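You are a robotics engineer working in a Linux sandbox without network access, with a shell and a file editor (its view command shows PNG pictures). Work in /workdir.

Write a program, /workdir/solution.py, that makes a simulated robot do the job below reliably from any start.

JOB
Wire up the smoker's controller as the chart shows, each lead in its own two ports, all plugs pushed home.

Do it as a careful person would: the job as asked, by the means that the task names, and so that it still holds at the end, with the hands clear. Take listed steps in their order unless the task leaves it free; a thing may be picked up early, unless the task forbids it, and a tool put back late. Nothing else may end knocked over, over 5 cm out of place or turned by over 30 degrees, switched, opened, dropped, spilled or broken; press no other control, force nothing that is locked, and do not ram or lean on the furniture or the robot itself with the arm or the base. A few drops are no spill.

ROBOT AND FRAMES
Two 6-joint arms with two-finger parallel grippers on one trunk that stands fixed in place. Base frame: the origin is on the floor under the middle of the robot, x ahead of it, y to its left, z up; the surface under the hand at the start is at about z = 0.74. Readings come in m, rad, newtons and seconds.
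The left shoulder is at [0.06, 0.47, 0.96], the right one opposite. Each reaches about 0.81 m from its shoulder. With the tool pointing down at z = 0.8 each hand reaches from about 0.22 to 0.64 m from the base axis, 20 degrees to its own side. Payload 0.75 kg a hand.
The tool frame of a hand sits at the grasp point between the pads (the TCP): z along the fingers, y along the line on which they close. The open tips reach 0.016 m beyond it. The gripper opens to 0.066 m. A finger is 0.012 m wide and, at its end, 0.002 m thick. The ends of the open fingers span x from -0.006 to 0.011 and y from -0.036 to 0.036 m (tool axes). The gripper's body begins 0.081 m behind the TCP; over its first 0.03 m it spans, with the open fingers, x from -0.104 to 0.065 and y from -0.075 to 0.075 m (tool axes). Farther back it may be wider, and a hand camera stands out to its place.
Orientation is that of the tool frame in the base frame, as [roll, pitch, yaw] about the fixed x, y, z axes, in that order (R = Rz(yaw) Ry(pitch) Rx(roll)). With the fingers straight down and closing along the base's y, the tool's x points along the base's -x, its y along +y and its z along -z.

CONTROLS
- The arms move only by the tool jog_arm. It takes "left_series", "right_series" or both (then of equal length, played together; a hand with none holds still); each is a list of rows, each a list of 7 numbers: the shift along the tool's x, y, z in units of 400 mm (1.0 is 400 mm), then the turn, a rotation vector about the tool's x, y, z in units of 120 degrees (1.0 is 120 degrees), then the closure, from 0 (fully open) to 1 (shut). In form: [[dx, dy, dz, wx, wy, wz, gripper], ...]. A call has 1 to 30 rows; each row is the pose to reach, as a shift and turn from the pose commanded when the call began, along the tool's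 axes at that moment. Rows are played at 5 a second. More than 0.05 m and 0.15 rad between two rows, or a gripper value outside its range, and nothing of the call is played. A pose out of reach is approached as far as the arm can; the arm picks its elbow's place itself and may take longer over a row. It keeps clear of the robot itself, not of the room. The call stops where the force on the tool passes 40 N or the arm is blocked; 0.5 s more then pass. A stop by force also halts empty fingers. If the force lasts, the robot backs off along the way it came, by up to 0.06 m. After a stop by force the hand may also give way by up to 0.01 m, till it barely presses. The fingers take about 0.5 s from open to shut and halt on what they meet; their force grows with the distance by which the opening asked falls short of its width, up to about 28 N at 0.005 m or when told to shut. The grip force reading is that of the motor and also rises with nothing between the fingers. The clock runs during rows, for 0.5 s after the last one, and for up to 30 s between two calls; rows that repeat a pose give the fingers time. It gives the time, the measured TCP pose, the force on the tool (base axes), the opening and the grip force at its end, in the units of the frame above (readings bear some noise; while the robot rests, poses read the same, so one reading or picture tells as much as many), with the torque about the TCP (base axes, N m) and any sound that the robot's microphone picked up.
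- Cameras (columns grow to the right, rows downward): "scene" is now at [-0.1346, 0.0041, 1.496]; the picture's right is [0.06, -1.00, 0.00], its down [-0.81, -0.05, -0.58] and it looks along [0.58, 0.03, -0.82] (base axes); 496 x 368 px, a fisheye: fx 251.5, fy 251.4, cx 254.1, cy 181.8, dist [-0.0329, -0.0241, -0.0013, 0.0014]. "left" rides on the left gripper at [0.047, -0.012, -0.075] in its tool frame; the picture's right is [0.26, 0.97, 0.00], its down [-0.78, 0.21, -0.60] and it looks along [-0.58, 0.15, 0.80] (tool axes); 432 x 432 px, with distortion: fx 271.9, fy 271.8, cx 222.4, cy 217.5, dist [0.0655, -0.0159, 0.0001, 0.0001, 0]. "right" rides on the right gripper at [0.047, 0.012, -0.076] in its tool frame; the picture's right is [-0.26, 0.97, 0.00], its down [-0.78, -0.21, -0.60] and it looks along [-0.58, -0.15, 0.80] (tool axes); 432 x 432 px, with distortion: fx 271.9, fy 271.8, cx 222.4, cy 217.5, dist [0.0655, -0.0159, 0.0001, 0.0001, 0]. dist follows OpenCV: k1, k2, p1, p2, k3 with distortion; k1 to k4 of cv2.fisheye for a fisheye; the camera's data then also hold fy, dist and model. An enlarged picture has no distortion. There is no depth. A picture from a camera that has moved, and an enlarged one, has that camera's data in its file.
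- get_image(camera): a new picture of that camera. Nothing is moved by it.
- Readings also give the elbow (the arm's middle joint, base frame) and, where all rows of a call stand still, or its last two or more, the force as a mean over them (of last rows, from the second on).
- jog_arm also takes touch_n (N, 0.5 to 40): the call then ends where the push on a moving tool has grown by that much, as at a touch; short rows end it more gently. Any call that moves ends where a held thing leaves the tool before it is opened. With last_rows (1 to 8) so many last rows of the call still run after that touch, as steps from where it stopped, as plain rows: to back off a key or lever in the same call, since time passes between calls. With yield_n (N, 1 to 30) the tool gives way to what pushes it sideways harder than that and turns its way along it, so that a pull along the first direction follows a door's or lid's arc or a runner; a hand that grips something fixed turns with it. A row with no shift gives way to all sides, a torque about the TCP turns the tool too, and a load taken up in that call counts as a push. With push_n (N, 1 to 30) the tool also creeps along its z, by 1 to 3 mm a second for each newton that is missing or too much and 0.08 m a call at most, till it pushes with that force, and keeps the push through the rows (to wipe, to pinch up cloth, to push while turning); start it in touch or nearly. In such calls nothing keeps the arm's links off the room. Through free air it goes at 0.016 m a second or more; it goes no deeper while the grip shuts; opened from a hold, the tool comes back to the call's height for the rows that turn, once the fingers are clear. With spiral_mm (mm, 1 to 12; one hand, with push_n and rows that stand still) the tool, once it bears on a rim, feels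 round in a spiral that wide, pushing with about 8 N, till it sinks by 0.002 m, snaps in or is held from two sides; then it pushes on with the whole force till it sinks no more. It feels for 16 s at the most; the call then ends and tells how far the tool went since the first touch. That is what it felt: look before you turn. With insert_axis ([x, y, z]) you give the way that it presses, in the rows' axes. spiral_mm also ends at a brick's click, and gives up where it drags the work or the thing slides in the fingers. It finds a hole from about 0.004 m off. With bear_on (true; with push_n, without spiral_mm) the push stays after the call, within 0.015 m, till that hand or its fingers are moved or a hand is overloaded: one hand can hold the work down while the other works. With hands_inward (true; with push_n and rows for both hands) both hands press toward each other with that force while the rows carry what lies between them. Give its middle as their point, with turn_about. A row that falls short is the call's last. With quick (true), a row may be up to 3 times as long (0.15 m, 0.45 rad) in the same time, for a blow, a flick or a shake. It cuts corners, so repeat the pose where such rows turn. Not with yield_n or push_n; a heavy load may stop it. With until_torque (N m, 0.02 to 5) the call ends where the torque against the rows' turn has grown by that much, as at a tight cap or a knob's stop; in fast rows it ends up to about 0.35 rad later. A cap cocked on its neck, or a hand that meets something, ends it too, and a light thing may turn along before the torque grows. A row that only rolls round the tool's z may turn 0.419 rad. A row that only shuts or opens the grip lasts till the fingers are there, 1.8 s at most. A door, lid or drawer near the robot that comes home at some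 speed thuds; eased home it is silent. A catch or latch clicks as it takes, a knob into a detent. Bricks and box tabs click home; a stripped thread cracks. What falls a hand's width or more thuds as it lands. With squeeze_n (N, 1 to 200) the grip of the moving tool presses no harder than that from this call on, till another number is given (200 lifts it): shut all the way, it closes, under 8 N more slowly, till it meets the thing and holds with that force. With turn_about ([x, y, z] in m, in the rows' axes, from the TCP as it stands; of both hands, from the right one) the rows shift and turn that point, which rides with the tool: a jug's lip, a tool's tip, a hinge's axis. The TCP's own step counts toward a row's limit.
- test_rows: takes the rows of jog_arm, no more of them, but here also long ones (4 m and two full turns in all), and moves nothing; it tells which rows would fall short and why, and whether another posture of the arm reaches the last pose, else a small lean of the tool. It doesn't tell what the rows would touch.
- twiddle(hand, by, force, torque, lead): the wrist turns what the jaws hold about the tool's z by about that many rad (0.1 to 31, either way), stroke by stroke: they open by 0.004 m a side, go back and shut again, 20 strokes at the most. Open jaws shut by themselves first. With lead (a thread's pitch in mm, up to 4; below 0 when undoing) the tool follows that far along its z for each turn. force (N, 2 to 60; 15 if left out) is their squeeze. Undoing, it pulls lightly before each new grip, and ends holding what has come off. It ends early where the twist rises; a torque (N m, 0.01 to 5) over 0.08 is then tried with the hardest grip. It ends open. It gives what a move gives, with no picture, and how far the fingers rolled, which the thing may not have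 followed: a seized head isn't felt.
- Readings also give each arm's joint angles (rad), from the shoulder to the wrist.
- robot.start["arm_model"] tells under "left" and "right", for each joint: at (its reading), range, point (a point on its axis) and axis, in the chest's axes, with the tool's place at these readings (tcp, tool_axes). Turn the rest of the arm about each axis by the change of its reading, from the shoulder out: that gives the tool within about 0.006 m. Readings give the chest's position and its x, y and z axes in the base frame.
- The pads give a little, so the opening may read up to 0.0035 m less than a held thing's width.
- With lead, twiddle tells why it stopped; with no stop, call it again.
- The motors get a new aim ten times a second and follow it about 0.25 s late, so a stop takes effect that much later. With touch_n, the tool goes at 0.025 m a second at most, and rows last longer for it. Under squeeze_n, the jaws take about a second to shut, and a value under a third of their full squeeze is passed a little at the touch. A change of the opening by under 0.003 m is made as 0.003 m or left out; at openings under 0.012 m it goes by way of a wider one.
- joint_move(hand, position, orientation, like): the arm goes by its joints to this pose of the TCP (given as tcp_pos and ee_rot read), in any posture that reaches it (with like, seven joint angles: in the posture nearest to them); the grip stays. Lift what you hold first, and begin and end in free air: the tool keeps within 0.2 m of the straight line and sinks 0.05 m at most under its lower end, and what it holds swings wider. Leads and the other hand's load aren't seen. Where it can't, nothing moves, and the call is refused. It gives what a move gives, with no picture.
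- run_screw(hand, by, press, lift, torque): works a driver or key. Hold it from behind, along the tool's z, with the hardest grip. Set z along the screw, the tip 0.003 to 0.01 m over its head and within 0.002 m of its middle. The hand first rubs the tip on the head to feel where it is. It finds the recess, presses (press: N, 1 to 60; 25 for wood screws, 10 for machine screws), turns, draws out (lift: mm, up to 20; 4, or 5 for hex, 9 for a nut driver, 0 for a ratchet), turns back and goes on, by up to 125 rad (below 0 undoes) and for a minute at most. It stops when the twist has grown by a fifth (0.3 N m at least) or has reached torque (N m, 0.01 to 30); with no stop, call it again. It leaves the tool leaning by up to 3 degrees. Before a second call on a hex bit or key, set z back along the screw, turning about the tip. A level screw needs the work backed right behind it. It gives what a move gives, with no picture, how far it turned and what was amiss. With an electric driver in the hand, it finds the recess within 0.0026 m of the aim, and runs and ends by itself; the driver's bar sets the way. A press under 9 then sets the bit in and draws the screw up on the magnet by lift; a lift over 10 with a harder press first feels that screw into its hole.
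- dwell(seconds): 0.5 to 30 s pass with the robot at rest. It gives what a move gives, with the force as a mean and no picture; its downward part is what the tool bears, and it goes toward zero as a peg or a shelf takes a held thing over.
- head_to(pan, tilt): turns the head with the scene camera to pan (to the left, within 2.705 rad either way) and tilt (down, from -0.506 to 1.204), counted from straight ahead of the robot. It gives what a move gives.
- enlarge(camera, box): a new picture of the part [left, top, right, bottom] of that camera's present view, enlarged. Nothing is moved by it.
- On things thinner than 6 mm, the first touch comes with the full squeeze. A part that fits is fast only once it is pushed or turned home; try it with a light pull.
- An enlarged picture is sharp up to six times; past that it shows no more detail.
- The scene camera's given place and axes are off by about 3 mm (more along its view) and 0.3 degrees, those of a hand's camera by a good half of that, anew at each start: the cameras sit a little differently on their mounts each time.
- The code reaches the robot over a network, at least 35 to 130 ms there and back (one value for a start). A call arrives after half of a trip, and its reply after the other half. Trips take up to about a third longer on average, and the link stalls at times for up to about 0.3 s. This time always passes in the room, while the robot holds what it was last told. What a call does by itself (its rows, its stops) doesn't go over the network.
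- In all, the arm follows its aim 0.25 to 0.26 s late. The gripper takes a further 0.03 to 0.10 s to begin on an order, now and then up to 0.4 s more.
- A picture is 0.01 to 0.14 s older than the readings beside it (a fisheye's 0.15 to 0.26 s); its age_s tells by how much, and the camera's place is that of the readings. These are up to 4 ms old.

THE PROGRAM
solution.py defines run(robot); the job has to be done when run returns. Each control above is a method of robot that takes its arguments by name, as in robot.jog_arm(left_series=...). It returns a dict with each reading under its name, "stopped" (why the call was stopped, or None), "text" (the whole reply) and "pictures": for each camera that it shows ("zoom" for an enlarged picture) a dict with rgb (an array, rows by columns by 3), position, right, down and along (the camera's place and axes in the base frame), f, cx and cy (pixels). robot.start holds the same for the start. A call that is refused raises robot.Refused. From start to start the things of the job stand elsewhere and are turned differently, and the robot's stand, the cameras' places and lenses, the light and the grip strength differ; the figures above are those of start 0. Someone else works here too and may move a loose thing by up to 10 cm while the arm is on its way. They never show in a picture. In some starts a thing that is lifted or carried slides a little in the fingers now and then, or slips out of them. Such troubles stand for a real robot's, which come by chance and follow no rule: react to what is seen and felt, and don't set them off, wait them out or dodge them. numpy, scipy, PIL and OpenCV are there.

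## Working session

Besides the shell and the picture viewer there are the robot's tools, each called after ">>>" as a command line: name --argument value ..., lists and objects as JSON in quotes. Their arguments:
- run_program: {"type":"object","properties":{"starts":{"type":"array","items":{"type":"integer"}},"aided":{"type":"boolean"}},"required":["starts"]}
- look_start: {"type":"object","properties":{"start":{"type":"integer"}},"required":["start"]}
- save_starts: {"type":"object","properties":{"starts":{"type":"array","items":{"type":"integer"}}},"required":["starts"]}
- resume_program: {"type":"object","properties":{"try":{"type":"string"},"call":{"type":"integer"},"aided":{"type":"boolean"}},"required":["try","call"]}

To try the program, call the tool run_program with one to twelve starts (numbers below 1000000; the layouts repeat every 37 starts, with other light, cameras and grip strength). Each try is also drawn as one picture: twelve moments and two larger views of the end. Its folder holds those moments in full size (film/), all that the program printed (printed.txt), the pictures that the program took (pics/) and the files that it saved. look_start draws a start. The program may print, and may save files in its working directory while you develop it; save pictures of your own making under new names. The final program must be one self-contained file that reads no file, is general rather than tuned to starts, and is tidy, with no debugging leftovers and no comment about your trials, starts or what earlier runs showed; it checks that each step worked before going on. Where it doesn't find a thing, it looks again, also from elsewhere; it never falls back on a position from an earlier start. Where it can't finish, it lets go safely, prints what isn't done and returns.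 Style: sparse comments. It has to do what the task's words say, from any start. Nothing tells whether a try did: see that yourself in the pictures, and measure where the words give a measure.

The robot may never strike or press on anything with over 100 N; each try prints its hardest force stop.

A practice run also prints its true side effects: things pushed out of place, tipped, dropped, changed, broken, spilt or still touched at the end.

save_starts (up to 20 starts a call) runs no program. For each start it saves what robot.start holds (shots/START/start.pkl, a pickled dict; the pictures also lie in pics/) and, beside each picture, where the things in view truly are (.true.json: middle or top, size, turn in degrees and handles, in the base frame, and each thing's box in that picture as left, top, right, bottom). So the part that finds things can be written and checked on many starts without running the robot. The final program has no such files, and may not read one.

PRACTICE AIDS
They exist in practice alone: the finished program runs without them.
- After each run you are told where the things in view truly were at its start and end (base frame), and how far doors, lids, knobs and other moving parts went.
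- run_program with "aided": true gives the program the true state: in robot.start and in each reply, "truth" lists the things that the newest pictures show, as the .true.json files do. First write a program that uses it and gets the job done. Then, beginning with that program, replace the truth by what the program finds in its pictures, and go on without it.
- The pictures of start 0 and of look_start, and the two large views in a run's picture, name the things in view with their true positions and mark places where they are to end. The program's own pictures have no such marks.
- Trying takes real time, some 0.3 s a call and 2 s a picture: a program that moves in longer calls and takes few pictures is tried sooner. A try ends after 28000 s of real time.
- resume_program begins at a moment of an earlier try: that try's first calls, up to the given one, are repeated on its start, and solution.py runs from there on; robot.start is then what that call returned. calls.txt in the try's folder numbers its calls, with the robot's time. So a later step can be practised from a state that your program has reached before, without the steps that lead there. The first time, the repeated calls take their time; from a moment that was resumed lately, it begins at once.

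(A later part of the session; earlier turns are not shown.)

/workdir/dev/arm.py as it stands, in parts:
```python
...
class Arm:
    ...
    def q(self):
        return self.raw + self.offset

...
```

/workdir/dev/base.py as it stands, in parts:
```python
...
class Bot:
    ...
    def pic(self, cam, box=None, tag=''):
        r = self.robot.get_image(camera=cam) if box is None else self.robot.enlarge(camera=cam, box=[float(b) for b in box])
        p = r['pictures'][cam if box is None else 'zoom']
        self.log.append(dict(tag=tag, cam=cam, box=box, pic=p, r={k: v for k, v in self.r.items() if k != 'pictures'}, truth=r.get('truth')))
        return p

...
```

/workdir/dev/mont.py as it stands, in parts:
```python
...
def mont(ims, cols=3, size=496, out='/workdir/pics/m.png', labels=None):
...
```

View /workdir/pics/m.png

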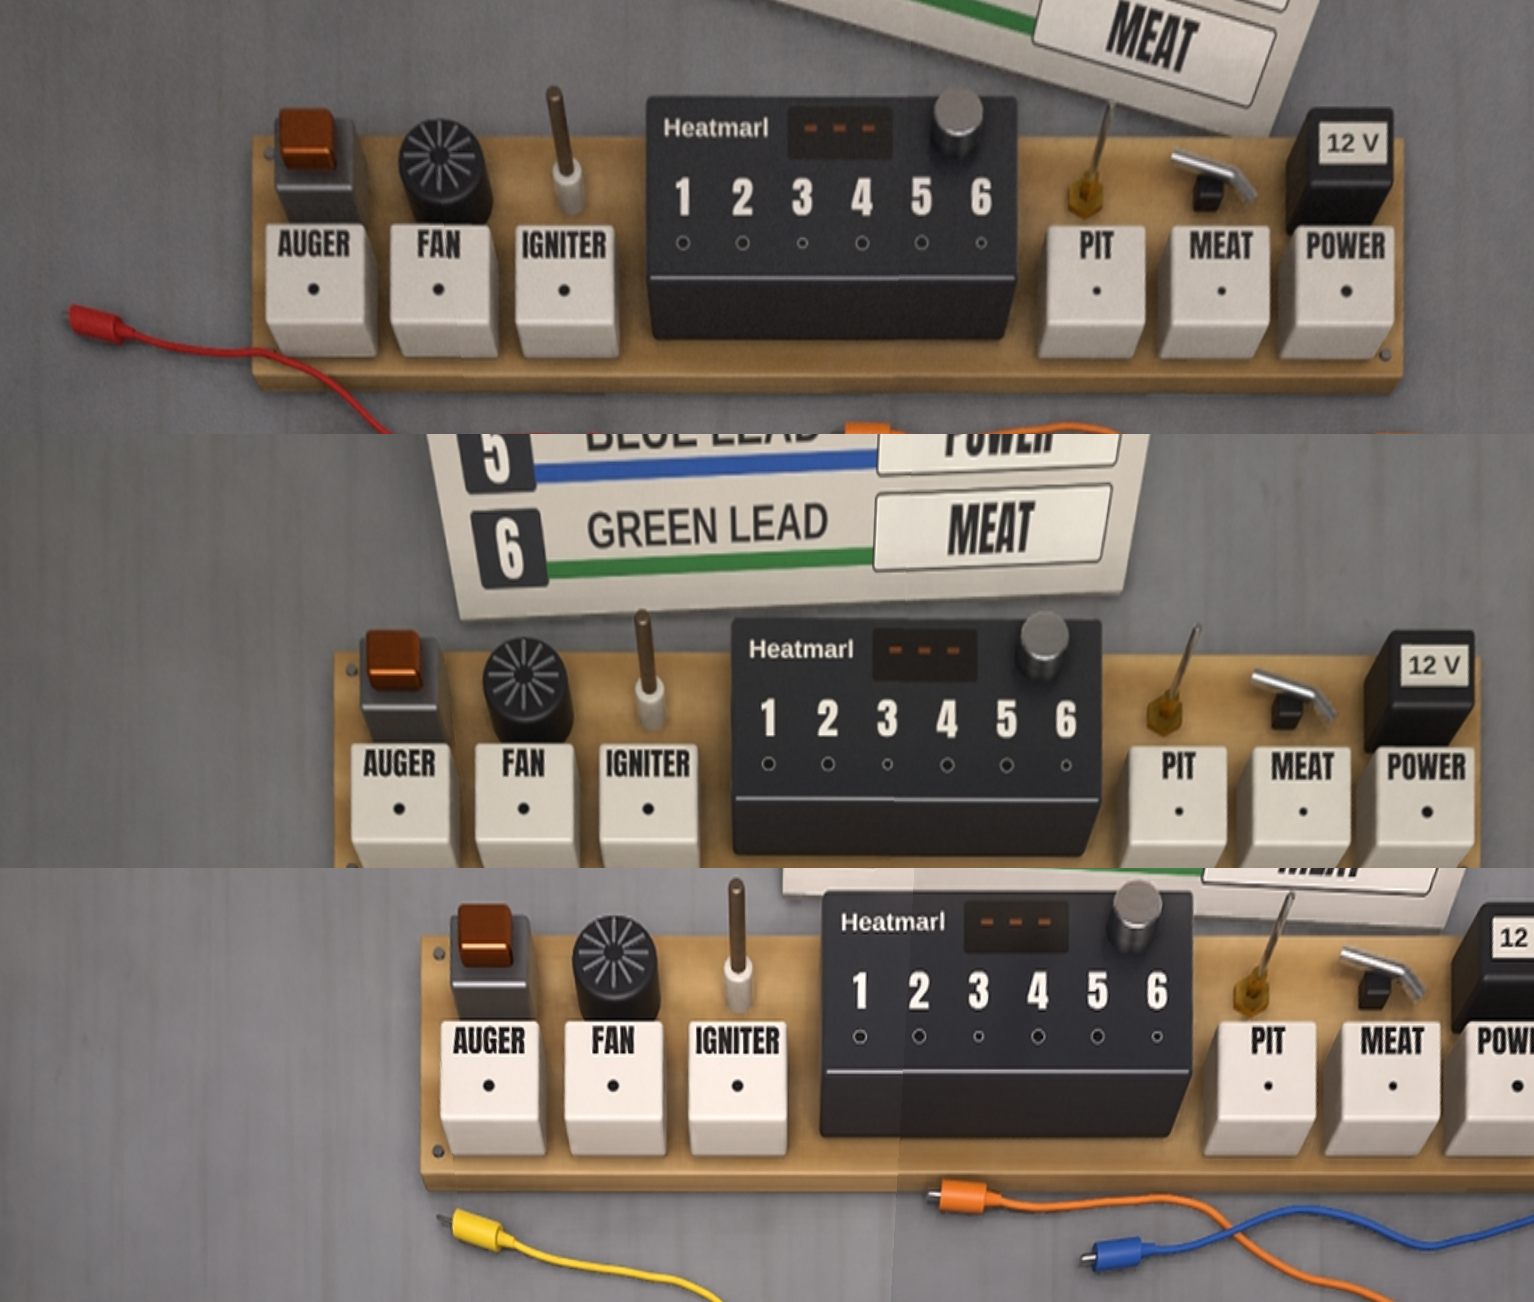

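```bash
cd /workdir; python3 - <<'E'
import pickle, numpy as np
L=pickle.load(open('runs/008_start0/log.pkl','rb'))
for l in L[:40]:
    print(l['tag'],l['cam'],l['box'] and np.round(l['box']), {k:v for k,v in l['pic'].items() if k!='rgb'} if l in L[:0] else '')
for l in L[-3:]:
    print({k:v for k,v in l['pic'].items() if k!='rgb'}); print({k:v for k,v in l['r'].items() if k.startswith('left')})
L=pickle.load(open('runs/005_start0/log.pkl','rb'))
print([(l['tag'],l['cam']) for l in L])
E
cat runs/008_start0/calls.txt; cat dev/e4.py dev/e5.py
```

```text
 scene None 
above left None 
at left None 
at scene [217. 204. 277. 264.] 
shut left None 
shut scene [217. 204. 277. 264.] 
lifted left None 
turned scene [130  80 330 280] 
hover left None 
hover left [140.  39. 320. 219.] 
hover scene [187. 144. 259. 216.] 
{'position': array([0.4186, 0.1604, 0.836 ]), 'right': array([ 0.36  ,  0.9182, -0.165 ]), 'down': array([0.1335, 0.1242, 0.9832]), 'along': array([ 0.9234, -0.376 , -0.0779]), 'f': 271.9, 'cx': 222.4, 'cy': 217.5, 'fy': 271.8, 'dist': array([ 0.0655, -0.0159,  0.0001,  0.0001,  0.    ]), 'model': 'radial', 'age_s': 0.018}
{'left_tcp_pos': [0.4999, 0.1259, 0.8232], 'left_ee_rot': [3.096, 0.864, 2.566], 'left_force': [-0.1, -1.5, -7.0], 'left_ft_torque': [-0.01, -0.29, 0.12], 'left_gripper_width': 0.0137, 'left_gripper_force': 28.3, 'left_joint angles': [0.717, 0.572, 0.0, 1.855, -2.313, 0.206, 2.416], 'left_elbow': [0.22, 0.3301, 1.1799], "left joints allow a turn about the tool's z of": [5.411, -0.698]}
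{'position': array([0.4186, 0.1604, 0.836 ]), 'right': array([ 0.36  ,  0.9182, -0.165 ]), 'down': array([0.1336, 0.1242, 0.9832]), 'along': array([ 0.9234, -0.3759, -0.078 ]), 'f': 657.0, 'cx': 198.6, 'cy': 423.8, 'age_s': 0.035}
{'left_tcp_pos': [0.4999, 0.1259, 0.8232], 'left_ee_rot': [3.096, 0.864, 2.566], 'left_force': [-0.1, -1.5, -7.0], 'left_ft_torque': [-0.01, -0.29, 0.12], 'left_gripper_width': 0.0137, 'left_gripper_force': 28.3, 'left_joint angles': [0.717, 0.572, 0.0, 1.855, -2.313, 0.206, 2.416], 'left_elbow': [0.22, 0.3301, 1.1799], "left joints allow a turn about the tool's z of": [5.411, -0.698]}
{'position': array([-1.2880e-01,  1.0000e-04,  1.5038e+00]), 'right': array([ 0.0018, -1.    ,  0.    ]), 'down': array([-0.7516, -0.0014, -0.6596]), 'along': array([ 0.6596,  0.0012, -0.7516]), 'f': 1671.1, 'cx': 459.8, 'cy': 257.5, 'age_s': 0.215}
{'left_tcp_pos': [0.4999, 0.1259, 0.8232], 'left_ee_rot': [3.096, 0.864, 2.566], 'left_force': [-0.1, -1.5, -7.0], 'left_ft_torque': [-0.01, -0.29, 0.12], 'left_gripper_width': 0.0137, 'left_gripper_force': 28.3, 'left_joint angles': [0.717, 0.572, 0.0, 1.855, -2.313, 0.206, 2.416], 'left_elbow': [0.22, 0.3301, 1.1799], "left joints allow a turn about the tool's z of": [5.411, -0.698]}
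[('', 'scene'), ('board', 'scene'), ('board', 'scene'), ('board', 'scene'), ('board', 'scene'), ('board', 'scene'), ('view0', 'left'), ('view1', 'left'), ('view2', 'left'), ('view3', 'left'), ('view4', 'left'), ('view5', 'left'), ('view6', 'left'), ('view7', 'left'), ('view8', 'left'), ('view9', 'left'), ('view10', 'left'), ('view11', 'left'), ('view12', 'left'), ('view13', 'left'), ('view14', 'left'), ('view0', 'right'), ('view1', 'right'), ('view2', 'right'), ('view3', 'right'), ('view4', 'right'), ('view5', 'right'), ('view6', 'right'), ('view7', 'right'), ('view8', 'right'), ('view9', 'right'), ('view10', 'right'), ('view11', 'right'), ('view12', 'right'), ('view13', 'right'), ('view14', 'right')]
1 1.1 s head_to
2 3.1 s jog_arm
3 3.1 s get_image
4 6.7 s jog_arm
5 8.2 s jog_arm
6 9.2 s jog_arm
7 10.1 s jog_arm
8 11.1 s jog_arm
9 12.1 s jog_arm
10 12.1 s get_image
11 13.4 s jog_arm
12 14.4 s jog_arm
13 15.3 s jog_arm
14 15.4 s get_image
15 15.4 s enlarge
16 17.2 s jog_arm
17 17.2 s get_image
18 17.3 s enlarge
19 19.5 s jog_arm
20 19.5 s get_image
21 23.7 s jog_arm
22 23.7 s enlarge
23 25.5 s jog_arm
24 26.6 s jog_arm
25 27.8 s jog_arm
26 28.7 s jog_arm
27 28.8 s get_image
28 28.8 s enlarge
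29 28.9 s enlarge

def setup(robot):
    b = Bot2(robot)
    b.cam0 = {h: Cam(robot.start['pictures'][h]) for h in SIDE}
    b.mount = {h: inv(b.arm[h].read) @ b.cam0[h].T for h in SIDE}
    b.arm['left'].offset = np.radians([-0.15, 0.57, -1.09, 0.18, -0.06, 1.91])
    b.arm['right'].offset = np.radians([2.26, 0.12, 0.24, -5.3, -2.68, 6.34])
    return b


def run(robot):
    b = setup(robot)
    try:
        go(b, robot)
    finally:
        b.save()


def go(b, robot):
    d = np.radians
    b.take(robot.head_to(pan=0.0, tilt=0.85))
    R, a = b.arm['right'], b.arm['left']
    R.run([R.solve(frame([0, 0, -1], [-1, 0, 0], [0.34, -0.47, 1.0]))])
    b.scene = b.pic('scene')
    th = d(40)
    az = d(-94)
    ax = np.array([np.cos(az), np.sin(az), 0])
    centre = np.array([0.296, 0.025, 0.7475])
    G = tool_lean([0, 0, 0], az, th, False)
    grip_pt = np.array([0.002, 0, 0.016 - 0.006])
    G[:3, 3] = centre - ax * 0.001 - G[:3, :3] @ grip_pt
    a.grip = 0.4
    a.run([a.solve(shifted(G, UP * 0.12))])
    a.line(shifted(G, UP * 0.04))
    a.goto(shifted(G, UP * 0.03))
    b.pic('left', None, 'above')
    a.line(G, step=0.008)
    a.goto(G, tries=2)
    b.pic('left', None, 'at')
    b.zoom_at('scene', centre, 30, 'at')
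    r = a.fingers(1.0, 5)
    print(brief(r, 'left'))
    b.pic('left', None, 'shut')
    b.zoom_at('scene', centre, 30, 'shut')
    a.line(shifted(G, UP * 0.15))
    b.pic('left', None, 'lifted')
    port = np.array([0.5056 + 0.0045, 0.1216 - 0.0021, 0.7835])
    I = tool_lean([0, 0, 0], d(-30), np.pi / 2 - th, True)
    I[:3, 3] = port + UP * (0.014 + 0.011) - I[:3, :3] @ grip_pt
    a.run([a.solve(shifted(I, [-0.08, 0.03, 0.1]))])
    b.pic('scene', [130, 80, 330, 280], 'turned')
    a.line(shifted(I, UP * 0.03))
    a.goto(shifted(I, UP * 0.008))
    b.pic('left', None, 'hover')
    b.zoom_at('left', port + UP * 0.015, 90, 'hover')
    b.zoom_at('scene', port, 36, 'hover')
    print(brief(b.r, 'left'))

def go(b, robot):
    a = b.arm['left']
    port = np.array([0.5115, 0.1192, 0.7835])
    T0 = shifted(a.T, [-0.001, 0.0005, 0])
    for dz in (0.004, 0.008, 0.012):
        a.goto(shifted(T0, -UP * dz), tries=1)
        print(dz, brief(b.r, 'left'))
        b.pic('left', [150, 60, 330, 240], 'down')
    for k in range(6):
        J = jacobian('left', a.q)
        dq = J.T @ np.array([0, 0, -5.0, 0, 0, 0]) / np.array([100, 200, 200, 20, 37, 20])
        r = a.run([a.q + a.slack + dq], hold=2, free=False)
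        print(k, np.round((a.T - T0)[:3, 3] * 1000, 1), np.round(a.slack * 1000), brief(b.r, 'left'))
        if k % 2:
            b.pic('left', [150, 60, 330, 240], 'down')
    print(r['text'])
```

```bash
mkdir -p /workdir/src; cd /workdir; cat > src/01_geom.py <<'E'
"""Wire the smoker's controller as its chart shows."""
import cv2
import numpy as np
from scipy import ndimage
from scipy.optimize import least_squares, linear_sum_assignment
from scipy.spatial.transform import Rotation

SIDE = {'left': 1.0, 'right': -1.0}
OTHER = {'left': 'right', 'right': 'left'}
UP = np.array([0.0, 0.0, 1.0])
rad = np.radians
norm = np.linalg.norm


class Trouble(Exception):
    pass


# Geometry

def unit(v):
    return np.asarray(v, float) / (norm(v) + 1e-12)


def rx(a):
    c, s = np.cos(a), np.sin(a)
    return np.array([[1, 0, 0], [0, c, -s], [0, s, c]])


def ry(a):
    c, s = np.cos(a), np.sin(a)
    return np.array([[c, 0, s], [0, 1, 0], [-s, 0, c]])


def rz(a):
    c, s = np.cos(a), np.sin(a)
    return np.array([[c, -s, 0], [s, c, 0], [0, 0, 1]])


def rotm(v):
    return cv2.Rodrigues(np.array(v, float))[0]


def rotv(R):
    return Rotation.from_matrix(R).as_rotvec()


def pose(R, p):
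    T = np.eye(4)
    T[:3, :3], T[:3, 3] = R, p
    return T


def nudge(x):
    return pose(rotm(x[3:]), x[:3])


def inv(T):
    return pose(T[:3, :3].T, -T[:3, :3].T @ T[:3, 3])


def apply(T, pts):
    return np.asarray(pts, float) @ T[:3, :3].T + T[:3, 3]


def shifted(T, d):
    return pose(T[:3, :3], T[:3, 3] + d)


def twist(A, B):
    return np.r_[B[:3, 3] - A[:3, 3], rotv(B[:3, :3] @ A[:3, :3].T)]


def heading(a):
    return np.array([np.cos(a), np.sin(a), 0.0])


def bearing(v):
    return np.arctan2(v[1], v[0])


def wrap(a):
    return (a + np.pi) % (2 * np.pi) - np.pi


def across(axis):
    u = unit(np.cross(axis, np.eye(3)[np.argmin(np.abs(axis))]))
    return u, np.cross(axis, u)


def frame(z, x, p):
    z = unit(z)
    x = unit(x - z * np.dot(x, z))
    return pose(np.array([x, np.cross(z, x), z]).T, p)


def grid(x0, x1, y0, y1, step, z):
    """Points of a level plane laid out like a picture taken from above by the robot."""
    X, Y = np.meshgrid(np.arange(x1, x0 - step / 2, -step), np.arange(y1, y0 - step / 2, -step), indexing='ij')
    return np.dstack([X, Y, np.full_like(X, z)])


# Arm kinematics

Q_LOW = np.array([-3.054, -1.815, 0.035, -3.054, -1.832, -3.054])
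Q_HIGH = np.array([3.054, 1.221, 3.106, 3.054, 2.199, 3.054])
UPPER, FORE, HAND, CRANK = np.hypot(0.05955, 0.3), 0.3, 0.1998, np.arctan2(0.05955, 0.3)
FLANGE = np.array([[0.0, 0, 1], [0, 1, 0], [-1, 0, 0]])


def shoulder(hand):
    return np.array([0.06, 0.47 * SIDE[hand], 0.96])


def links(hand, q):
    s = -SIDE[hand]
    R = rz(s * q[0]) @ ry(q[1])
    elbow = shoulder(hand) + R @ [0.05955, 0, 0.3]
    R = R @ ry(q[2] - np.pi / 2)
    wrist = elbow + R[:, 0] * FORE
    R = R @ rx(s * q[3]) @ ry(q[4]) @ rx(s * q[5])
    return elbow, wrist, pose(R @ FLANGE, wrist + R[:, 0] * HAND)


def fk(hand, q):
    return links(hand, q)[2]


def ik(hand, T):
    s = -SIDE[hand]
    w = T[:3, 3] - HAND * T[:3, 2] - shoulder(hand)
    d = norm(w)
    if not 0.14 < d < UPPER + FORE - 1e-4:
        return []
    lean = np.arctan2(np.hypot(w[0], w[1]), w[2]) - np.arccos((d * d + UPPER ** 2 - FORE ** 2) / (2 * d * UPPER))
    bend = np.pi - np.arccos((UPPER ** 2 + FORE ** 2 - d * d) / (2 * UPPER * FORE))
    M = (rz(bearing(w)) @ ry(lean + bend - np.pi / 2)).T @ T[:3, :3] @ FLANGE.T
    return [np.array([s * bearing(w), lean - CRANK, bend + CRANK, s * np.arctan2(k * M[1, 0], -k * M[2, 0]),
                      k * np.arccos(np.clip(M[0, 0], -1, 1)), s * np.arctan2(k * M[0, 1], k * M[0, 2])]) for k in (1, -1)]


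def jacobian(hand, q):
    T = fk(hand, q)
    J = np.zeros((6, 6))
    for i in range(6):
        D = fk(hand, q + 1e-5 * np.eye(6)[i])
        W = D[:3, :3] @ T[:3, :3].T
        J[:, i] = np.r_[D[:3, 3] - T[:3, 3], W[2, 1], W[0, 2], W[1, 0]] / 1e-5
    return J

E
cat > src/02_view.py <<'E'

# Pictures

def gray(rgb):
    return rgb.astype(np.float32) @ np.float32([0.3, 0.5, 0.2])


def blur(img, sigma):
    return cv2.GaussianBlur(np.float32(img), (0, 0), sigma)


def summit(score):
    """The highest value of a map, with its column and row to a fraction of a cell."""
    r, c = np.unravel_index(np.argmax(score), score.shape)
    if not (0 < r < score.shape[0] - 1 and 0 < c < score.shape[1] - 1):
        return 0.0, np.array([c, r], float)
    s = score[r - 1:r + 2, c - 1:c + 2].astype(float)
    mixed = (s[2, 2] + s[0, 0] - s[0, 2] - s[2, 0]) / 4
    H = np.array([[s[1, 0] + s[1, 2] - 2 * s[1, 1] - 1e-9, mixed], [mixed, s[0, 1] + s[2, 1] - 2 * s[1, 1] - 1e-9]])
    step = np.linalg.lstsq(H, [(s[1, 0] - s[1, 2]) / 2, (s[0, 1] - s[2, 1]) / 2], rcond=None)[0]
    return s[1, 1], np.array([c, r]) + np.clip(step, -1, 1)


class View:
    def __init__(self, pic):
        self.rgb = np.ascontiguousarray(pic['rgb'])
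        self.size = np.array(self.rgb.shape[1::-1])
        self.given = frame(pic['along'], np.array(pic['right'], float), pic['position'])
        self.T = self.given
        self.K = np.array([[pic['f'], 0, pic['cx']], [0, pic.get('fy', pic['f']), pic['cy']], [0, 0, 1.0]])
        self.f = self.K[0, 0]
        self.dist = np.zeros(5) if pic.get('dist') is None else np.array(pic['dist'], float)
        self.fish = pic.get('model') == 'fisheye'

    @property
    def eye(self):
        return self.T[:3, 3]

    def project(self, pts, T=None):
        p = apply(inv(self.T if T is None else T), pts)
        xy = p[..., :2] / np.maximum(p[..., 2:], 1e-4)
        r2 = (xy ** 2).sum(-1, keepdims=True)
        if self.fish:
            r = np.sqrt(r2) + 1e-12
            t = np.arctan(r)
            xy = xy * t * (1 + sum(k * t ** (2 * i + 2) for i, k in enumerate(self.dist))) / r
        else:
            r2 = np.minimum(r2, 2.0)
            xy = xy * (1 + self.dist[0] * r2 + self.dist[1] * r2 ** 2)
        return xy * self.K.diagonal()[:2] + self.K[:2, 2]

    def sights(self, uv):
        undo = cv2.fisheye.undistortPoints if self.fish else cv2.undistortPoints
        xy = undo(np.array(uv, float).reshape(-1, 1, 2), self.K, self.dist).reshape(np.shape(uv))
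        return np.concatenate([xy, np.ones_like(xy[..., :1])], -1)

    def rays(self, uv):
        d = self.sights(uv) @ self.T[:3, :3].T
        return d / norm(d, axis=-1, keepdims=True)

    def on_plane(self, uv, z):
        d = self.rays(uv)
        return self.eye + d * (z - self.eye[2]) / np.minimum(d[..., 2:], -1e-3)

    def inside(self, uv, border=0):
        return ((uv >= border) & (uv <= self.size - 1 - border)).all(-1)

    def sample(self, pts, img=None):
        uv = np.clip(self.project(pts), -99, 9999).astype(np.float32)
        return cv2.remap(self.rgb if img is None else img, uv, None, cv2.INTER_LINEAR), self.inside(uv)

    def box(self, pts, pad=0):
        """The square part of the picture that holds these points."""
        uv = self.project(np.reshape(pts, (-1, 3)))
        half = min((uv.max(0) - uv.min(0)).max() / 2 + pad, self.size.min() / 2 - 1)
        mid = np.clip((uv.max(0) + uv.min(0)) / 2, half, self.size - 1 - half)
        return [float(v) for v in np.r_[mid - half, mid + half]]


def mosaic(views, pts):
    out, best = np.zeros(pts.shape, np.float32), np.zeros(pts.shape[:2])
    for v in views:
        img, ok = v.sample(pts)
        uv = v.project(pts)
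        weight = ok * v.f * (1 + np.minimum(uv, v.size - 1 - uv).min(-1) / 500)
        out[weight > best] = img[weight > best]
        best = np.maximum(best, weight)
    return out, best > 0

E
cat > src/03_board.py <<'E'

# The board, in its own frame: the origin lies under the middle of the row of box ports

TABLE, PLANK, BOX_TOP, UNIT_TOP = 0.74, 0.754, 0.784, 0.799
BOX_Y = (0.31, 0.235, 0.16, -0.16, -0.235, -0.31)
PORTS = np.array([[0.0, y, BOX_TOP] for y in BOX_Y] + [[0.0145, 0.035 * (2.5 - i), UNIT_TOP] for i in range(6)])
BOXES = [(-0.02, 0.04, y - 0.03, y + 0.03, BOX_TOP) for y in BOX_Y]
UNIT = (-0.0065, 0.1015, -0.11, 0.11, UNIT_TOP)
SHEET = (-0.06, 0.13, -0.37, 0.37, 0.0005)


def within(p, block, pad=0.0):
    x0, x1, y0, y1 = block[:4]
    return (p[..., 0] > x0 - pad) & (p[..., 0] < x1 + pad) & (p[..., 1] > y0 - pad) & (p[..., 1] < y1 + pad)


def spot_board(view):
    """Match six light boxes beside a dark controller; gives the fit and the board's pose."""
    step, best = 0.003, (0.0, None)
    cells = grid(-0.045, 0.06, -0.37, 0.37, step, BOX_TOP)
    pattern = blur(sum(within(cells, b) for b in BOXES) - 0.8 * within(cells, (-0.03, 0.1, -0.11, 0.11)), 1)
    for yaw in rad(np.arange(-16, 17, 2)):
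        field = grid(0.25, 0.85, -0.7, 0.7, step, BOX_TOP)
        img = view.sample(field @ rz(yaw).T)[0].min(2).astype(np.float32)
        fit, (c, r) = summit(cv2.matchTemplate(img, pattern, cv2.TM_CCOEFF_NORMED))
        if fit > best[0]:
            best = fit, pose(rz(yaw), rz(yaw) @ (field[0, 0] - cells[0, 0] - np.array([r, c, 0]) * step))
    return best


def spot_port(view, place, ringed, reach):
    """Find a port's mouth near its expected place; gives the fit, its pixel and its radius."""
    step = 0.0004
    half = 0.007 + reach
    cells = grid(-half, half, -half, half, step, 0) + place
    img, ok = view.sample(cells, gray(view.rgb))
    r = norm(grid(-0.0068, 0.0068, -0.0068, 0.0068, step, 0), axis=2)
    best = (0.0, None, 0.0)
    for radius in (0.0025, 0.0035) if ok.all() else ():
        pattern = blur((r > radius) + 3.0 * ringed * (np.abs(r - radius - 0.0004) < 0.0004), 1.3)
        fit, (col, row) = summit(cv2.matchTemplate(img, pattern, cv2.TM_CCOEFF_NORMED))
        if fit > best[0]:
            best = fit, view.project(cells[0, 0] - np.array([row, col, 0]) * step - [0.0068, 0.0068, 0]), radius
    return best


class Board:
    def __init__(self, T, views):
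        """Settle the board's pose and the error of the scene camera on the ports seen in these views."""
        self.T, self.camera_error = T, np.eye(4)
        for reach in (0.009, 0.002):
            seen = []
            for v in views:
                for i, p in enumerate(self.ports):
                    fit, uv, _ = spot_port(v, p, i >= 6, reach)
                    if fit > 0.6:
                        seen.append((v, i, uv))
            if len({i for _, i, _ in seen}) < 9:
                raise Trouble('the ports of the board are not in plain view')

            def misfit(x):
                B, E = T @ pose(rz(x[2]), [x[0], x[1], 0]), nudge(x[3:])
                return np.r_[np.ravel([v.project(apply(B, PORTS[i]), v.given @ E) - uv for v, i, uv in seen]) / 0.3,
                             x[3:] / [0.003, 0.003, 0.005, 0.005, 0.005, 0.005]]

            x = least_squares(misfit, least_squares(misfit, np.zeros(9), x_scale=0.01).x, x_scale=0.01, loss='soft_l1').x
            self.T, self.camera_error = T @ pose(rz(x[2]), [x[0], x[1], 0]), nudge(x[3:])
            for v in views:
                v.T = v.given @ self.camera_error
        self.dbg = x, seen, misfit(x)
        self.sheets = {z: mosaic(views, apply(self.T, grid(*SHEET, z)))[0] for z in (BOX_TOP, UNIT_TOP)}

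    @property
    def ports(self):
        return apply(self.T, PORTS)

    def local(self, pts):
        return apply(inv(self.T), pts)

    def paint(self, pts, z):
        uv = (np.array([SHEET[3], SHEET[1]]) - pts[..., 1::-1]) / SHEET[4]
        return cv2.remap(self.sheets[z], np.clip(uv, -99, 9999).astype(np.float32), None, cv2.INTER_LINEAR)

E
cat > dev/load.py <<'E'
import sys, pickle, glob, time; sys.path.insert(0,'/workdir/dev')
from mont import mont
for _f in sorted(glob.glob('/workdir/src/0*.py')): exec(compile(open(_f).read(),_f,'exec'))
np.set_printoptions(precision=4,suppress=True,linewidth=170)
E
cat > dev/t.py <<'E'
exec(open('dev/load.py').read())
R=[]
for s in range(12):
    L=pickle.load(open(f'runs/011_start{s}/log.pkl','rb'))
    t=time.time()
    fit,T=spot_board(View(L[0]['pic']))
    b=Board(T,[View(l['pic']) for l in L if l['tag']=='board'])
    x,seen,m=b.dbg
    print(s,round(fit,2),T[:2,3],b.T[:2,3],round(np.degrees(bearing(b.T[:3,0])),2),x[3:],len(seen),np.std(m[:-6])*0.3,round(time.time()-t,1))
    r=np.full((12,2),np.nan)
    for v,i,uv in seen: r[i]=(b.local(v.on_plane(uv,PORTS[i,2]))-PORTS[i])[:2]*1000
    R.append(r)
print(np.nanmean(R,0).T); print(np.nanstd(R,0).T)
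print([ (round(spot_port(v,b.ports[i],i>=6,0.002)[0],2),spot_port(v,b.ports[i],i>=6,0.002)[2]) for v,i,uv in seen])
E
python3 dev/t.py
```

```text
Traceback (most recent call last):
  File "/workdir/dev/t.py", line 7, in <module>
    b=Board(T,[View(l['pic']) for l in L if l['tag']=='board'])
  File "/workdir/src/03_board.py", line 59, in __init__
    raise Trouble('the ports of the board are not in plain view')
Trouble: the ports of the board are not in plain view
```

```bash
cd /workdir; cat > dev/t2.py <<'E'
exec(open('dev/load.py').read())
for s in range(3):
    L=pickle.load(open(f'runs/011_start{s}/log.pkl','rb'))
    fit,T=spot_board(View(L[0]['pic'])); print(fit,T[:3,3],bearing(T[:3,0]))
    for l in L[1:4]:
        v=View(l['pic'])
        print([(i,round(float(spot_port(v,p,i>=6,0.009)[0]),2)) for i,p in enumerate(apply(T,PORTS))])
L=pickle.load(open(f'runs/005_start0/log.pkl','rb'))
mont([l['pic']['rgb'][...,::-1] for l in L[6:21]],5,320)
E
python3 dev/t2.py
```

```text
0.863405704498291 [ 0.4944 -0.0368  0.    ] 0.0
[(0, 0.0), (1, 0.0), (2, 0.0), (3, 0.0), (4, 0.0), (5, 0.0), (6, 0.0), (7, 0.0), (8, 0.0), (9, 0.0), (10, 0.0), (11, 0.0)]
[(0, 0.0), (1, 0.0), (2, 0.0), (3, 0.0), (4, 0.0), (5, 0.0), (6, 0.0), (7, 0.23), (8, 0.29), (9, 0.25), (10, 0.23), (11, 0.35)]
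[(0, 0.0), (1, 0.0), (2, 0.0), (3, 0.0), (4, 0.0), (5, 0.0), (6, 0.0), (7, 0.0), (8, 0.0), (9, 0.0), (10, 0.0), (11, 0.24)]
0.8718010783195496 [ 0.4938 -0.0398  0.    ] 0.0
[(0, 0.36), (1, 0.0), (2, 0.0), (3, 0.0), (4, 0.0), (5, 0.0), (6, 0.0), (7, 0.0), (8, 0.0), (9, 0.0), (10, 0.0), (11, 0.0)]
[(0, 0.0), (1, 0.0), (2, 0.0), (3, 0.0), (4, 0.0), (5, 0.0), (6, 0.23), (7, 0.23), (8, 0.0), (9, 0.25), (10, 0.23), (11, 0.23)]
[(0, 0.0), (1, 0.0), (2, 0.0), (3, 0.0), (4, 0.0), (5, 0.0), (6, 0.0), (7, 0.0), (8, 0.0), (9, 0.0), (10, 0.0), (11, 0.25)]
0.8516205549240112 [0.491  0.0036 0.    ] 0.0
[(0, 0.31), (1, 0.33), (2, 0.29), (3, 0.0), (4, 0.0), (5, 0.0), (6, 0.0), (7, 0.0), (8, 0.0), (9, 0.0), (10, 0.0), (11, 0.0)]
[(0, 0.0), (1, 0.0), (2, 0.27), (3, 0.0), (4, 0.0), (5, 0.0), (6, 0.24), (7, 0.24), (8, 0.24), (9, 0.23), (10, 0.23), (11, 0.23)]
[(0, 0.0), (1, 0.0), (2, 0.0), (3, 0.0), (4, 0.0), (5, 0.0), (6, 0.0), (7, 0.0), (8, 0.0), (9, 0.0), (10, 0.0), (11, 0.0)]
```

View /workdir/pics/m.png

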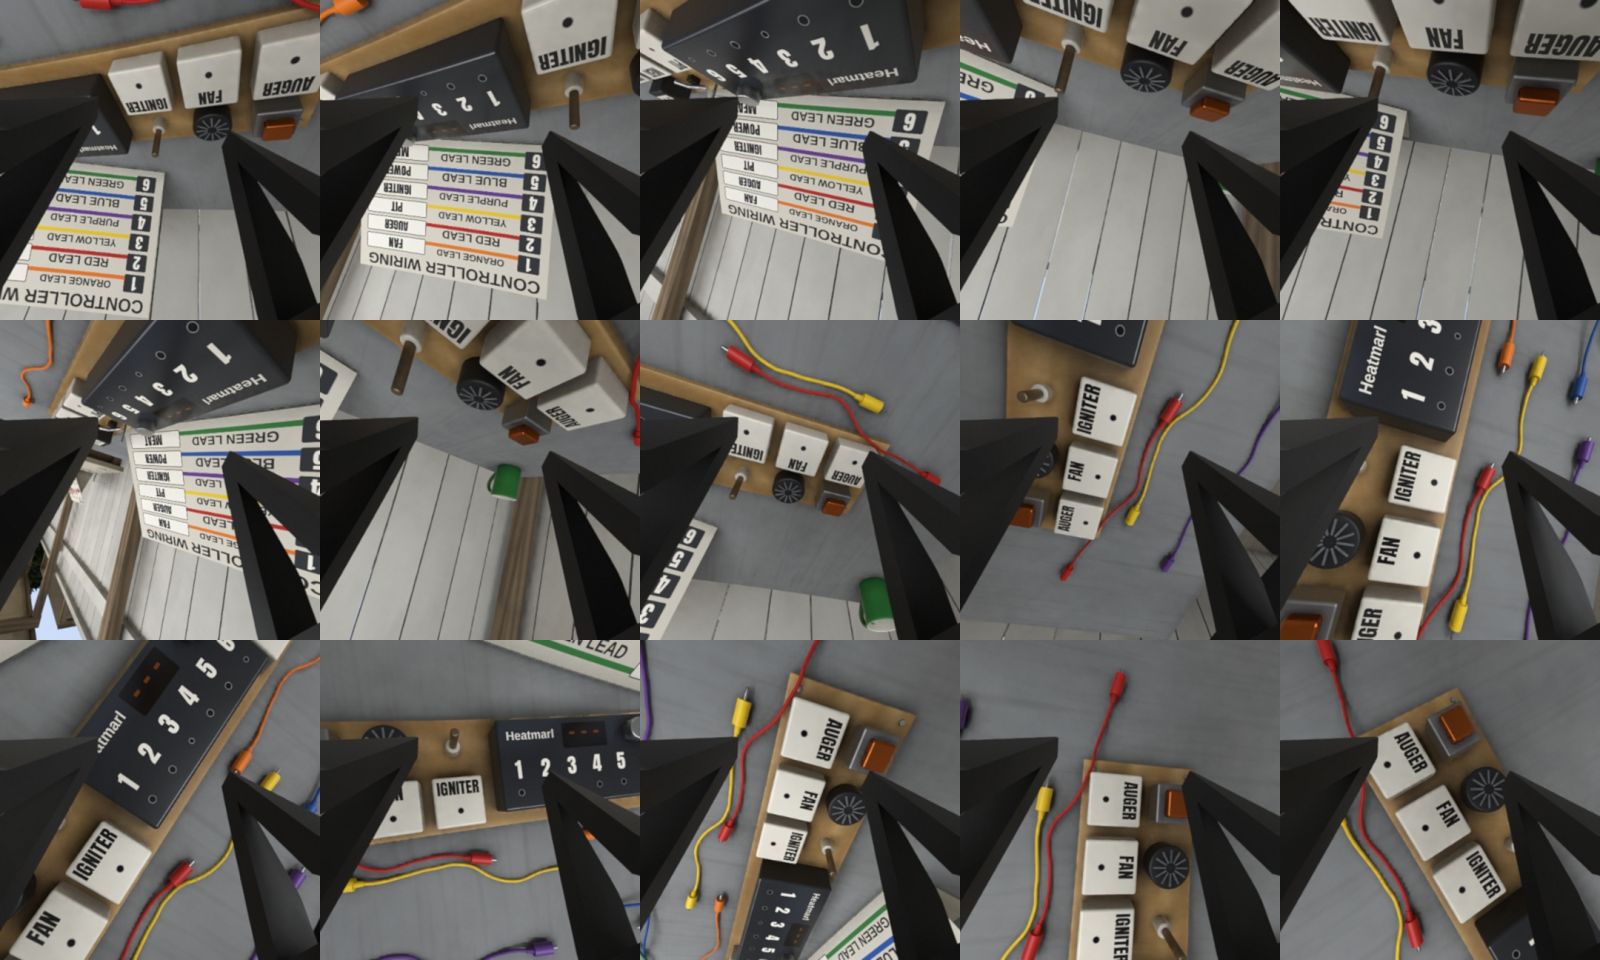

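```bash
cd /workdir; python3 - <<'E'
p='src/03_board.py'; s=open(p).read()
s=s.replace("""    cells = grid(-0.045, 0.06, -0.37, 0.37, step, BOX_TOP)
    pattern = blur(sum(within(cells, b) for b in BOXES) - 0.8 * within(cells, (-0.03, 0.1, -0.11, 0.11)), 1)
""","""    cells = grid(-0.06, 0.066, -0.36, 0.36, step, BOX_TOP)
    light = sum(within(cells, (-0.044, 0.038, y - 0.03, y + 0.03)) for y in BOX_Y)
    pattern = blur(light - 0.6 * within(cells, (-0.032, 0.1, -0.11, 0.11)), 1)
""").replace("(0.009, 0.002)","(0.01, 0.002)")
open(p,'w').write(s)
E
python3 dev/t.py
```

```text
0 0.82 [ 0.5121 -0.036 ] [ 0.5056 -0.0412] 0.09 [-0.     -0.     -0.0001 -0.0005  0.0031 -0.0026] 15 0.18210853733349597 1.3
1 0.83 [ 0.512  -0.0391] [ 0.5062 -0.0436] -0.06 [-0.     -0.0002 -0.0005  0.0001  0.0021 -0.0018] 15 0.16018575477014313 1.1
2 0.8 [0.5088 0.0044] [0.5078 0.0049] -0.48 [-0.     -0.0009 -0.0033  0.0027 -0.0024  0.0021] 15 0.17525718141825194 1.1
3 0.81 [ 0.5024 -0.0425] [ 0.4954 -0.0432] -0.17 [ 0.      0.0003  0.0009 -0.0006 -0.0014  0.0012] 15 0.15659531572776472 1.1
4 0.8 [0.5085 0.0163] [0.5084 0.012 ] -0.16 [ 0.     -0.0011 -0.0045  0.0032  0.0021 -0.0018] 15 0.1486959217481652 1.2
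5 0.84 [ 0.5112 -0.0349] [ 0.5045 -0.0418] -0.14 [ 0.      0.0002  0.0008 -0.0009  0.0044 -0.0035] 15 0.16733665827147667 1.2
6 0.82 [ 0.4617 -0.0859] [ 0.4572 -0.0915] -0.02 [-0.     -0.0006 -0.0019  0.0013  0.0031 -0.0026] 15 0.23769680288176037 1.1
7 0.84 [ 0.4615 -0.0842] [ 0.4566 -0.087 ] 0.13 [ 0.     -0.0006 -0.002   0.0015  0.0001 -0.0001] 15 0.22045810903812377 1.2
8 0.81 [0.4547 0.0093] [0.4526 0.0084] -0.25 [ 0.     -0.0011 -0.0046  0.003  -0.0011  0.0009] 15 0.12371129913538566 1.2
9 0.85 [ 0.5096 -0.0364] [ 0.4997 -0.0405] 0.07 [-0.      0.0009  0.0034 -0.0026  0.002  -0.0018] 15 0.18149033880875967 1.0
10 0.82 [ 0.5    -0.0342] [ 0.4981 -0.0384] 0.1 [-0.     -0.0008 -0.003   0.0024  0.0017 -0.0014] 15 0.17570184910983772 1.1
11 0.83 [ 0.555  -0.1392] [ 0.5521 -0.1439] 0.1 [-0.     -0.0005 -0.0016  0.0009  0.0016 -0.0014] 16 0.19155250035680255 1.2
[[-0.1846 -0.1137 -0.1347 -0.1907 -0.1804 -0.1609  0.1547  0.1377  0.1701  0.11    0.1044  0.0672]
 [-0.1276 -0.0158 -0.036   0.1125  0.1113  0.0911  0.1579  0.1086  0.069  -0.0708 -0.1799 -0.2474]]
[[0.1255 0.0957 0.1241 0.0871 0.0717 0.0715 0.1006 0.1    0.0986 0.1306 0.144  0.1219]
 [0.0583 0.0639 0.1164 0.1229 0.0664 0.0354 0.065  0.0534 0.0395 0.1001 0.1085 0.1132]]
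[(np.float64(0.99), 0.0035), (np.float64(0.99), 0.0035), (np.float64(1.0), 0.0035), (np.float64(0.99), 0.0035), (np.float64(0.99), 0.0035), (np.float64(0.74), 0.0035), (np.float64(0.71), 0.0035), (np.float64(0.83), 0.0025), (np.float64(0.73), 0.0035), (np.float64(0.99), 0.0025), (np.float64(0.99), 0.0025), (np.float64(0.99), 0.0035), (np.float64(0.76), 0.0025), (np.float64(0.8), 0.0035), (np.float64(0.8), 0.0035), (np.float64(0.78), 0.0025)]
```

```bash
cd /workdir; cat > src/04_locate.py <<'E'

# Where a hand's camera stands, told from the marks on the board

MARKS = ([(p, 0.007, 0.007) for p in PORTS]
         + [(p + [0.0265, side * 0.012, 0], 0.0115, 0.016) for p in PORTS[:6] for side in (-1, 1)]
         + [(p + [0.0265, 0, 0], 0.015, 0.011) for p in PORTS[6:]]
         + [(np.array([0.083, y, UNIT_TOP]), 0.011, 0.02) for y in (0.085, 0.052, -0.004)])


def finger_corners(width):
    """Two fingers, each as a tip and a root of four corners, in tool axes."""
    ends = ((0.016, -0.003, 0.007, 0.003), (-0.057, -0.028, 0.028, 0.022))
    return np.array([[[x, side * (width / 2 + y), z] for z, x0, x1, thick in ends for x in (x0, x1) for y in (0, thick)]
                     for side in (1, -1)])


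def rough_place(view, board, scene):
    """Slide, turn and raise the camera till its picture lies on the scene camera's."""
    step, z, best = 0.004, BOX_TOP, (0.0, view.T)
    start, mid = view.T, view.on_plane(view.size * [0.5, 0.4], z)
    field = grid(-0.26, 0.26, -0.26, 0.26, step, 0) + mid
    cells = field[25:-25, 25:-25]
    ground = blur(scene.sample(field)[0], 0.7)
    for yaw in rad(np.arange(-12, 13, 4)):
        for rise in (-0.04, -0.02, 0, 0.02, 0.04):
            view.T = pose(rz(yaw), mid - rz(yaw) @ mid + UP * rise) @ start
            img, ok = view.sample(cells, blur(view.rgb, 2))
            ok &= (view.sample(cells, view.free)[0] > 0) & within(board.local(cells), (-0.2, 0.14, -0.5, 0.5))
            if ok.sum() > 1500:
                score = cv2.matchTemplate(ground, img, cv2.TM_CCOEFF_NORMED, mask=ok.astype(np.uint8))
                fit, (c, r) = summit(np.nan_to_num(score, posinf=0, neginf=0))
                if fit > best[0]:
                    best = fit, shifted(view.T, np.array([25 - r, 25 - c, 0]) * step)
    view.T = best[1]
    return best[0]


def match_marks(view, board, reach):
    found, step, grey = [], 0.0005 if reach < 0.005 else 0.001, gray(view.rgb)
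    for centre, hx, hy in MARKS:
        cells = grid(-hx, hx, -hy, hy, step, 0) + centre
        corners = apply(board.T, cells[[0, 0, -1, -1], [0, -1, 0, -1]])
        away = apply(board.T, centre) - view.eye
        if not view.inside(view.project(corners), 2).all() or -unit(away)[2] < 0.2 or away @ view.T[:3, 2] < 0.02:
            continue
        if view.sample(apply(board.T, cells), view.free)[0].mean() < 0.9:
            continue
        field = grid(-hx - reach, hx + reach, -hy - reach, hy + reach, step, 0) + centre
        soft = max(0.5 * step * view.f / norm(away), 0.4)
        img = blur(view.sample(apply(board.T, field), blur(grey, soft))[0], 0.7)
        pattern = blur(gray(board.paint(cells, centre[2])), 0.7)
        fit, (c, r) = summit(cv2.matchTemplate(img, pattern, cv2.TM_CCOEFF_NORMED))
        if fit > 0.7:
            seen = centre + np.array([reach - r * step, reach - c * step, 0])
            found.append((apply(board.T, centre), view.project(apply(board.T, seen)), 0.15 + 0.0001 * view.f / norm(away)))
    return found


def locate(view, board, doubt, reaches):
    """Correct the view's pose on the marks; gives the covariance of the result, or None."""
    start, x = view.T, np.zeros(6)
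    doubt = np.repeat(doubt, 3)
    for reach in reaches:
        found = match_marks(view, board, reach)
        if len(found) < 3:
            view.T = start
            return None
        pts, uv, sigma = (np.array(a) for a in zip(*found))

        def misfit(x, slack):
            return np.r_[((view.project(pts, start @ nudge(x)) - uv) / (sigma[:, None] * slack)).ravel(), x / doubt]

        for slack in (10, 3, 1):
            sol = least_squares(misfit, x, x_scale=0.01, loss='cauchy', f_scale=2, args=(slack,))
            x = sol.x
        view.T = start @ nudge(x)
    good = norm(sol.fun[:-6].reshape(-1, 2), axis=1) < 4
    view.dbg = pts, sol.fun[:-6].reshape(-1, 2) * sigma[:, None], uv, good
    if good.sum() < max(3, 0.6 * len(good)):
        view.T = start
        return None
    return np.linalg.inv(sol.jac.T @ sol.jac + np.diag(0.01 / doubt ** 2))

E
cat > dev/t2.py <<'E'
exec(open('dev/load.py').read())
L=pickle.load(open(f'runs/005_start0/log.pkl','rb'))
scene=View(L[0]['pic']); fit,T=spot_board(scene)
b=Board(T,[View(l['pic']) for l in L if l['tag']=='board']); scene.T=scene.given@b.camera_error
def free(v,tool,w):
    m=np.ones(v.rgb.shape[:2],np.uint8)
    for f in finger_corners(w): cv2.fillConvexPoly(m,cv2.convexHull(np.int32(v.project(apply(tool,f)))),0)
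    return cv2.erode(m,np.ones((7,7),np.uint8))
ims=[]; keep=[]
for l in L[6:]:
    h=l['cam']; r=l['r']; v=View(l['pic']); tool=pose(Rotation.from_euler('xyz',r[h+'_ee_rot']).as_matrix(),r[h+'_tcp_pos'])
    v.free=free(v,tool,r[h+'_gripper_width'])
    t=time.time(); f=rough_place(v,b,scene); t1=time.time()-t; T1=v.T
    C=locate(v,b,(0.03,0.12),(0.016,0.006,0.002))
    print(h,l['tag'],round(float(f),2),'%.1f %.1f'%(t1,time.time()-t),end=' ')
    if C is None: print('none')
    else: print(len(v.dbg[0]),v.dbg[3].sum(),'%.2f'%np.sqrt(np.mean(v.dbg[1][v.dbg[3]]**2)),np.round(twist(v.given,v.T)*1000,1),np.round(np.sqrt(np.diag(C))*1000,1)); keep.append((h,r,v,C))
    im=v.rgb[...,::-1].copy(); im[v.free==0]+=np.uint8([0,40,0]); ims.append(im)
pickle.dump([(h,r,v.given,v.T,C) for h,r,v,C in keep],open('dev/cal5b.pkl','wb'))
# controller height
for dz in (-0.002,-0.001,0,0.001,0.002,0.003):
    tot=0
    for h,r,v,C in keep:
        pts,_,uv,g=v.dbg; p=pts[g].copy(); k=p[:,2]>0.79
        p[k]+= (p[k]-scene.eye)*dz/(p[k,2:]-scene.eye[2])
        tot+=least_squares(lambda x:(v.project(p,v.T@nudge(x))-uv[g]).ravel(),np.zeros(6),x_scale=0.01).cost
    print(dz,tot)
mont(ims[7:10]+ims[22:25],3,432)
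E
python3 dev/t2.py
```

```text
left view0 0.83 0.5 0.6 9 9 0.18 [  0.4  -4.1   2.2 -13.3   1.9  43.3] [1.6 1.7 0.5 6.9 6.  3.7]
left view1 0.74 0.5 0.5 none
left view2 0.0 0.1 0.2 13 13 0.16 [  0.4  -1.    0.3 -30.6  11.8  26.8] [0.4 0.5 0.3 2.6 1.7 1.5]
left view3 0.0 0.1 0.2 3 3 0.02 [  0.4  -3.1   1.2 -27.4  -3.1  36.6] [ 6.2 14.1  9.3 94.9 31.2 23.5]
left view4 0.68 0.4 0.4 none
left view5 0.72 0.4 0.5 12 12 0.16 [  1.2   0.3  -0.4 -21.5  15.5  28. ] [0.5 0.6 0.3 2.4 1.9 2.3]
left view6 0.79 0.3 0.3 6 6 0.03 [ -0.   -2.6   0.5 -26.8 -15.8  34.9] [0.9 1.4 0.8 6.3 4.  4.4]
left view7 0.85 0.5 0.5 7 7 0.03 [ 1.5 -1.8  2.6 -9.2 -0.9 39. ] [ 3.   3.9  0.6 13.8 10.3  3.3]
left view8 0.76 0.5 0.6 9 9 0.10 [ 0.3 -0.4  1.8 -7.  -0.6 39.6] [ 3.3  1.8  0.9  7.4 12.5  6.2]
left view9 0.73 0.5 0.6 12 10 0.40 [-1.4  1.   1.4 -3.4  2.  42.3] [1.5 0.8 0.4 3.8 7.5 1.1]
left view10 0.67 0.5 0.6 17 14 0.38 [  1.5   0.4   2.3 -14.1  16.2  37.4] [1.4 0.8 0.2 3.9 6.7 0.9]
left view11 0.67 0.5 0.6 13 11 0.27 [ -4.8   1.8  -0.5 -33.7  -9.9  38.1] [1.  1.5 0.8 6.3 3.8 1.2]
left view12 0.78 0.5 0.6 7 7 0.29 [  1.   13.6  -7.5 -71.5  -5.   22.7] [ 4.8  1.   0.7  4.2 19.9  9.5]
left view13 0.78 0.5 0.6 8 8 0.14 [ -4.1  -0.4   0.2 -10.9 -36.3  31.2] [ 3.5  1.5  0.9  6.6 15.3  1.7]
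left view14 0.76 0.5 0.5 9 9 0.15 [ -3.1   0.2   1.1 -24.4 -25.9  31.1] [ 4.   2.8  0.3 12.8 18.9  1.4]
right view0 0.87 0.5 0.6 8 8 0.33 [ -8.7  16.4  -2.4 -34.7 -69.3 -37.8] [1.8 2.2 0.6 9.2 6.4 3.3]
right view1 0.8 0.5 0.5 9 9 0.07 [ -8.6  10.4  -3.3  -1.  -50.6 -10.3] [0.9 0.9 0.3 4.  3.4 3.1]
right view2 0.0 0.1 0.2 18 17 0.32 [-10.1   9.5  -4.3   7.2 -27.2   1.4] [0.3 0.5 0.3 2.4 1.2 1.7]
right view3 0.76 0.4 0.4 5 5 0.05 [-11.6  11.3   0.4 -19.9 -57.7 -13.9] [1.7 1.2 0.6 7.7 8.2 4.7]
right view4 0.0 0.1 0.1 none
right view5 0.62 0.4 0.4 none
right view6 0.82 0.3 0.4 6 6 0.06 [ -9.2  11.9   0.8 -24.5 -92.2 -21.7] [0.9 1.5 1.  6.1 3.8 4.3]
right view7 0.87 0.4 0.5 6 6 0.06 [ -2.8  12.9  -1.2 -51.8 -72.1 -48.9] [ 3.3  4.8  1.1 16.8 11.1  5.1]
right view8 0.76 0.4 0.5 10 9 0.14 [ -0.6  13.2  -1.4 -59.6 -59.1 -60.2] [ 3.   1.5  0.7  6.6 11.6  6.1]
right view9 0.74 0.4 0.5 11 11 0.42 [  0.   13.5  -7.7 -89.3  26.3 -49.8] [ 3.1  0.9  0.4  5.  15.7  1.3]
right view10 0.74 0.4 0.5 15 14 0.48 [ -5.7  13.   -2.5 -50.7  -6.6 -40.7] [1.7 0.9 0.3 5.  8.6 1.3]
right view11 0.73 0.5 0.5 14 11 0.15 [-11.6   7.8  -1.4 -35.  -10.7 -27. ] [0.7 1.1 0.4 4.5 3.  1.4]
right view12 0.71 0.5 0.6 6 6 0.16 [ -13.3    6.1    9.8 -108.   -15.6  -53.4] [ 9.1  7.2  0.6 28.3 36.1 16.8]
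right view13 0.73 0.5 0.5 8 8 0.17 [-13.9  12.4  12.9 -96.2 -89.3 -39.9] [ 5.8  2.1  0.7  8.5 23.5  2.9]
right view14 0.75 0.5 0.5 9 8 0.30 [  4.6  15.6  14.4 -81.4  -7.9 -33.9] [ 4.1  2.6  0.5 11.6 18.8  2. ]
-0.002 49.29408352020612
-0.001 28.894407575518493
0 14.836419358177308
0.001 7.135402615955466
0.002 5.804850527855392
0.003 10.838823986059037
```

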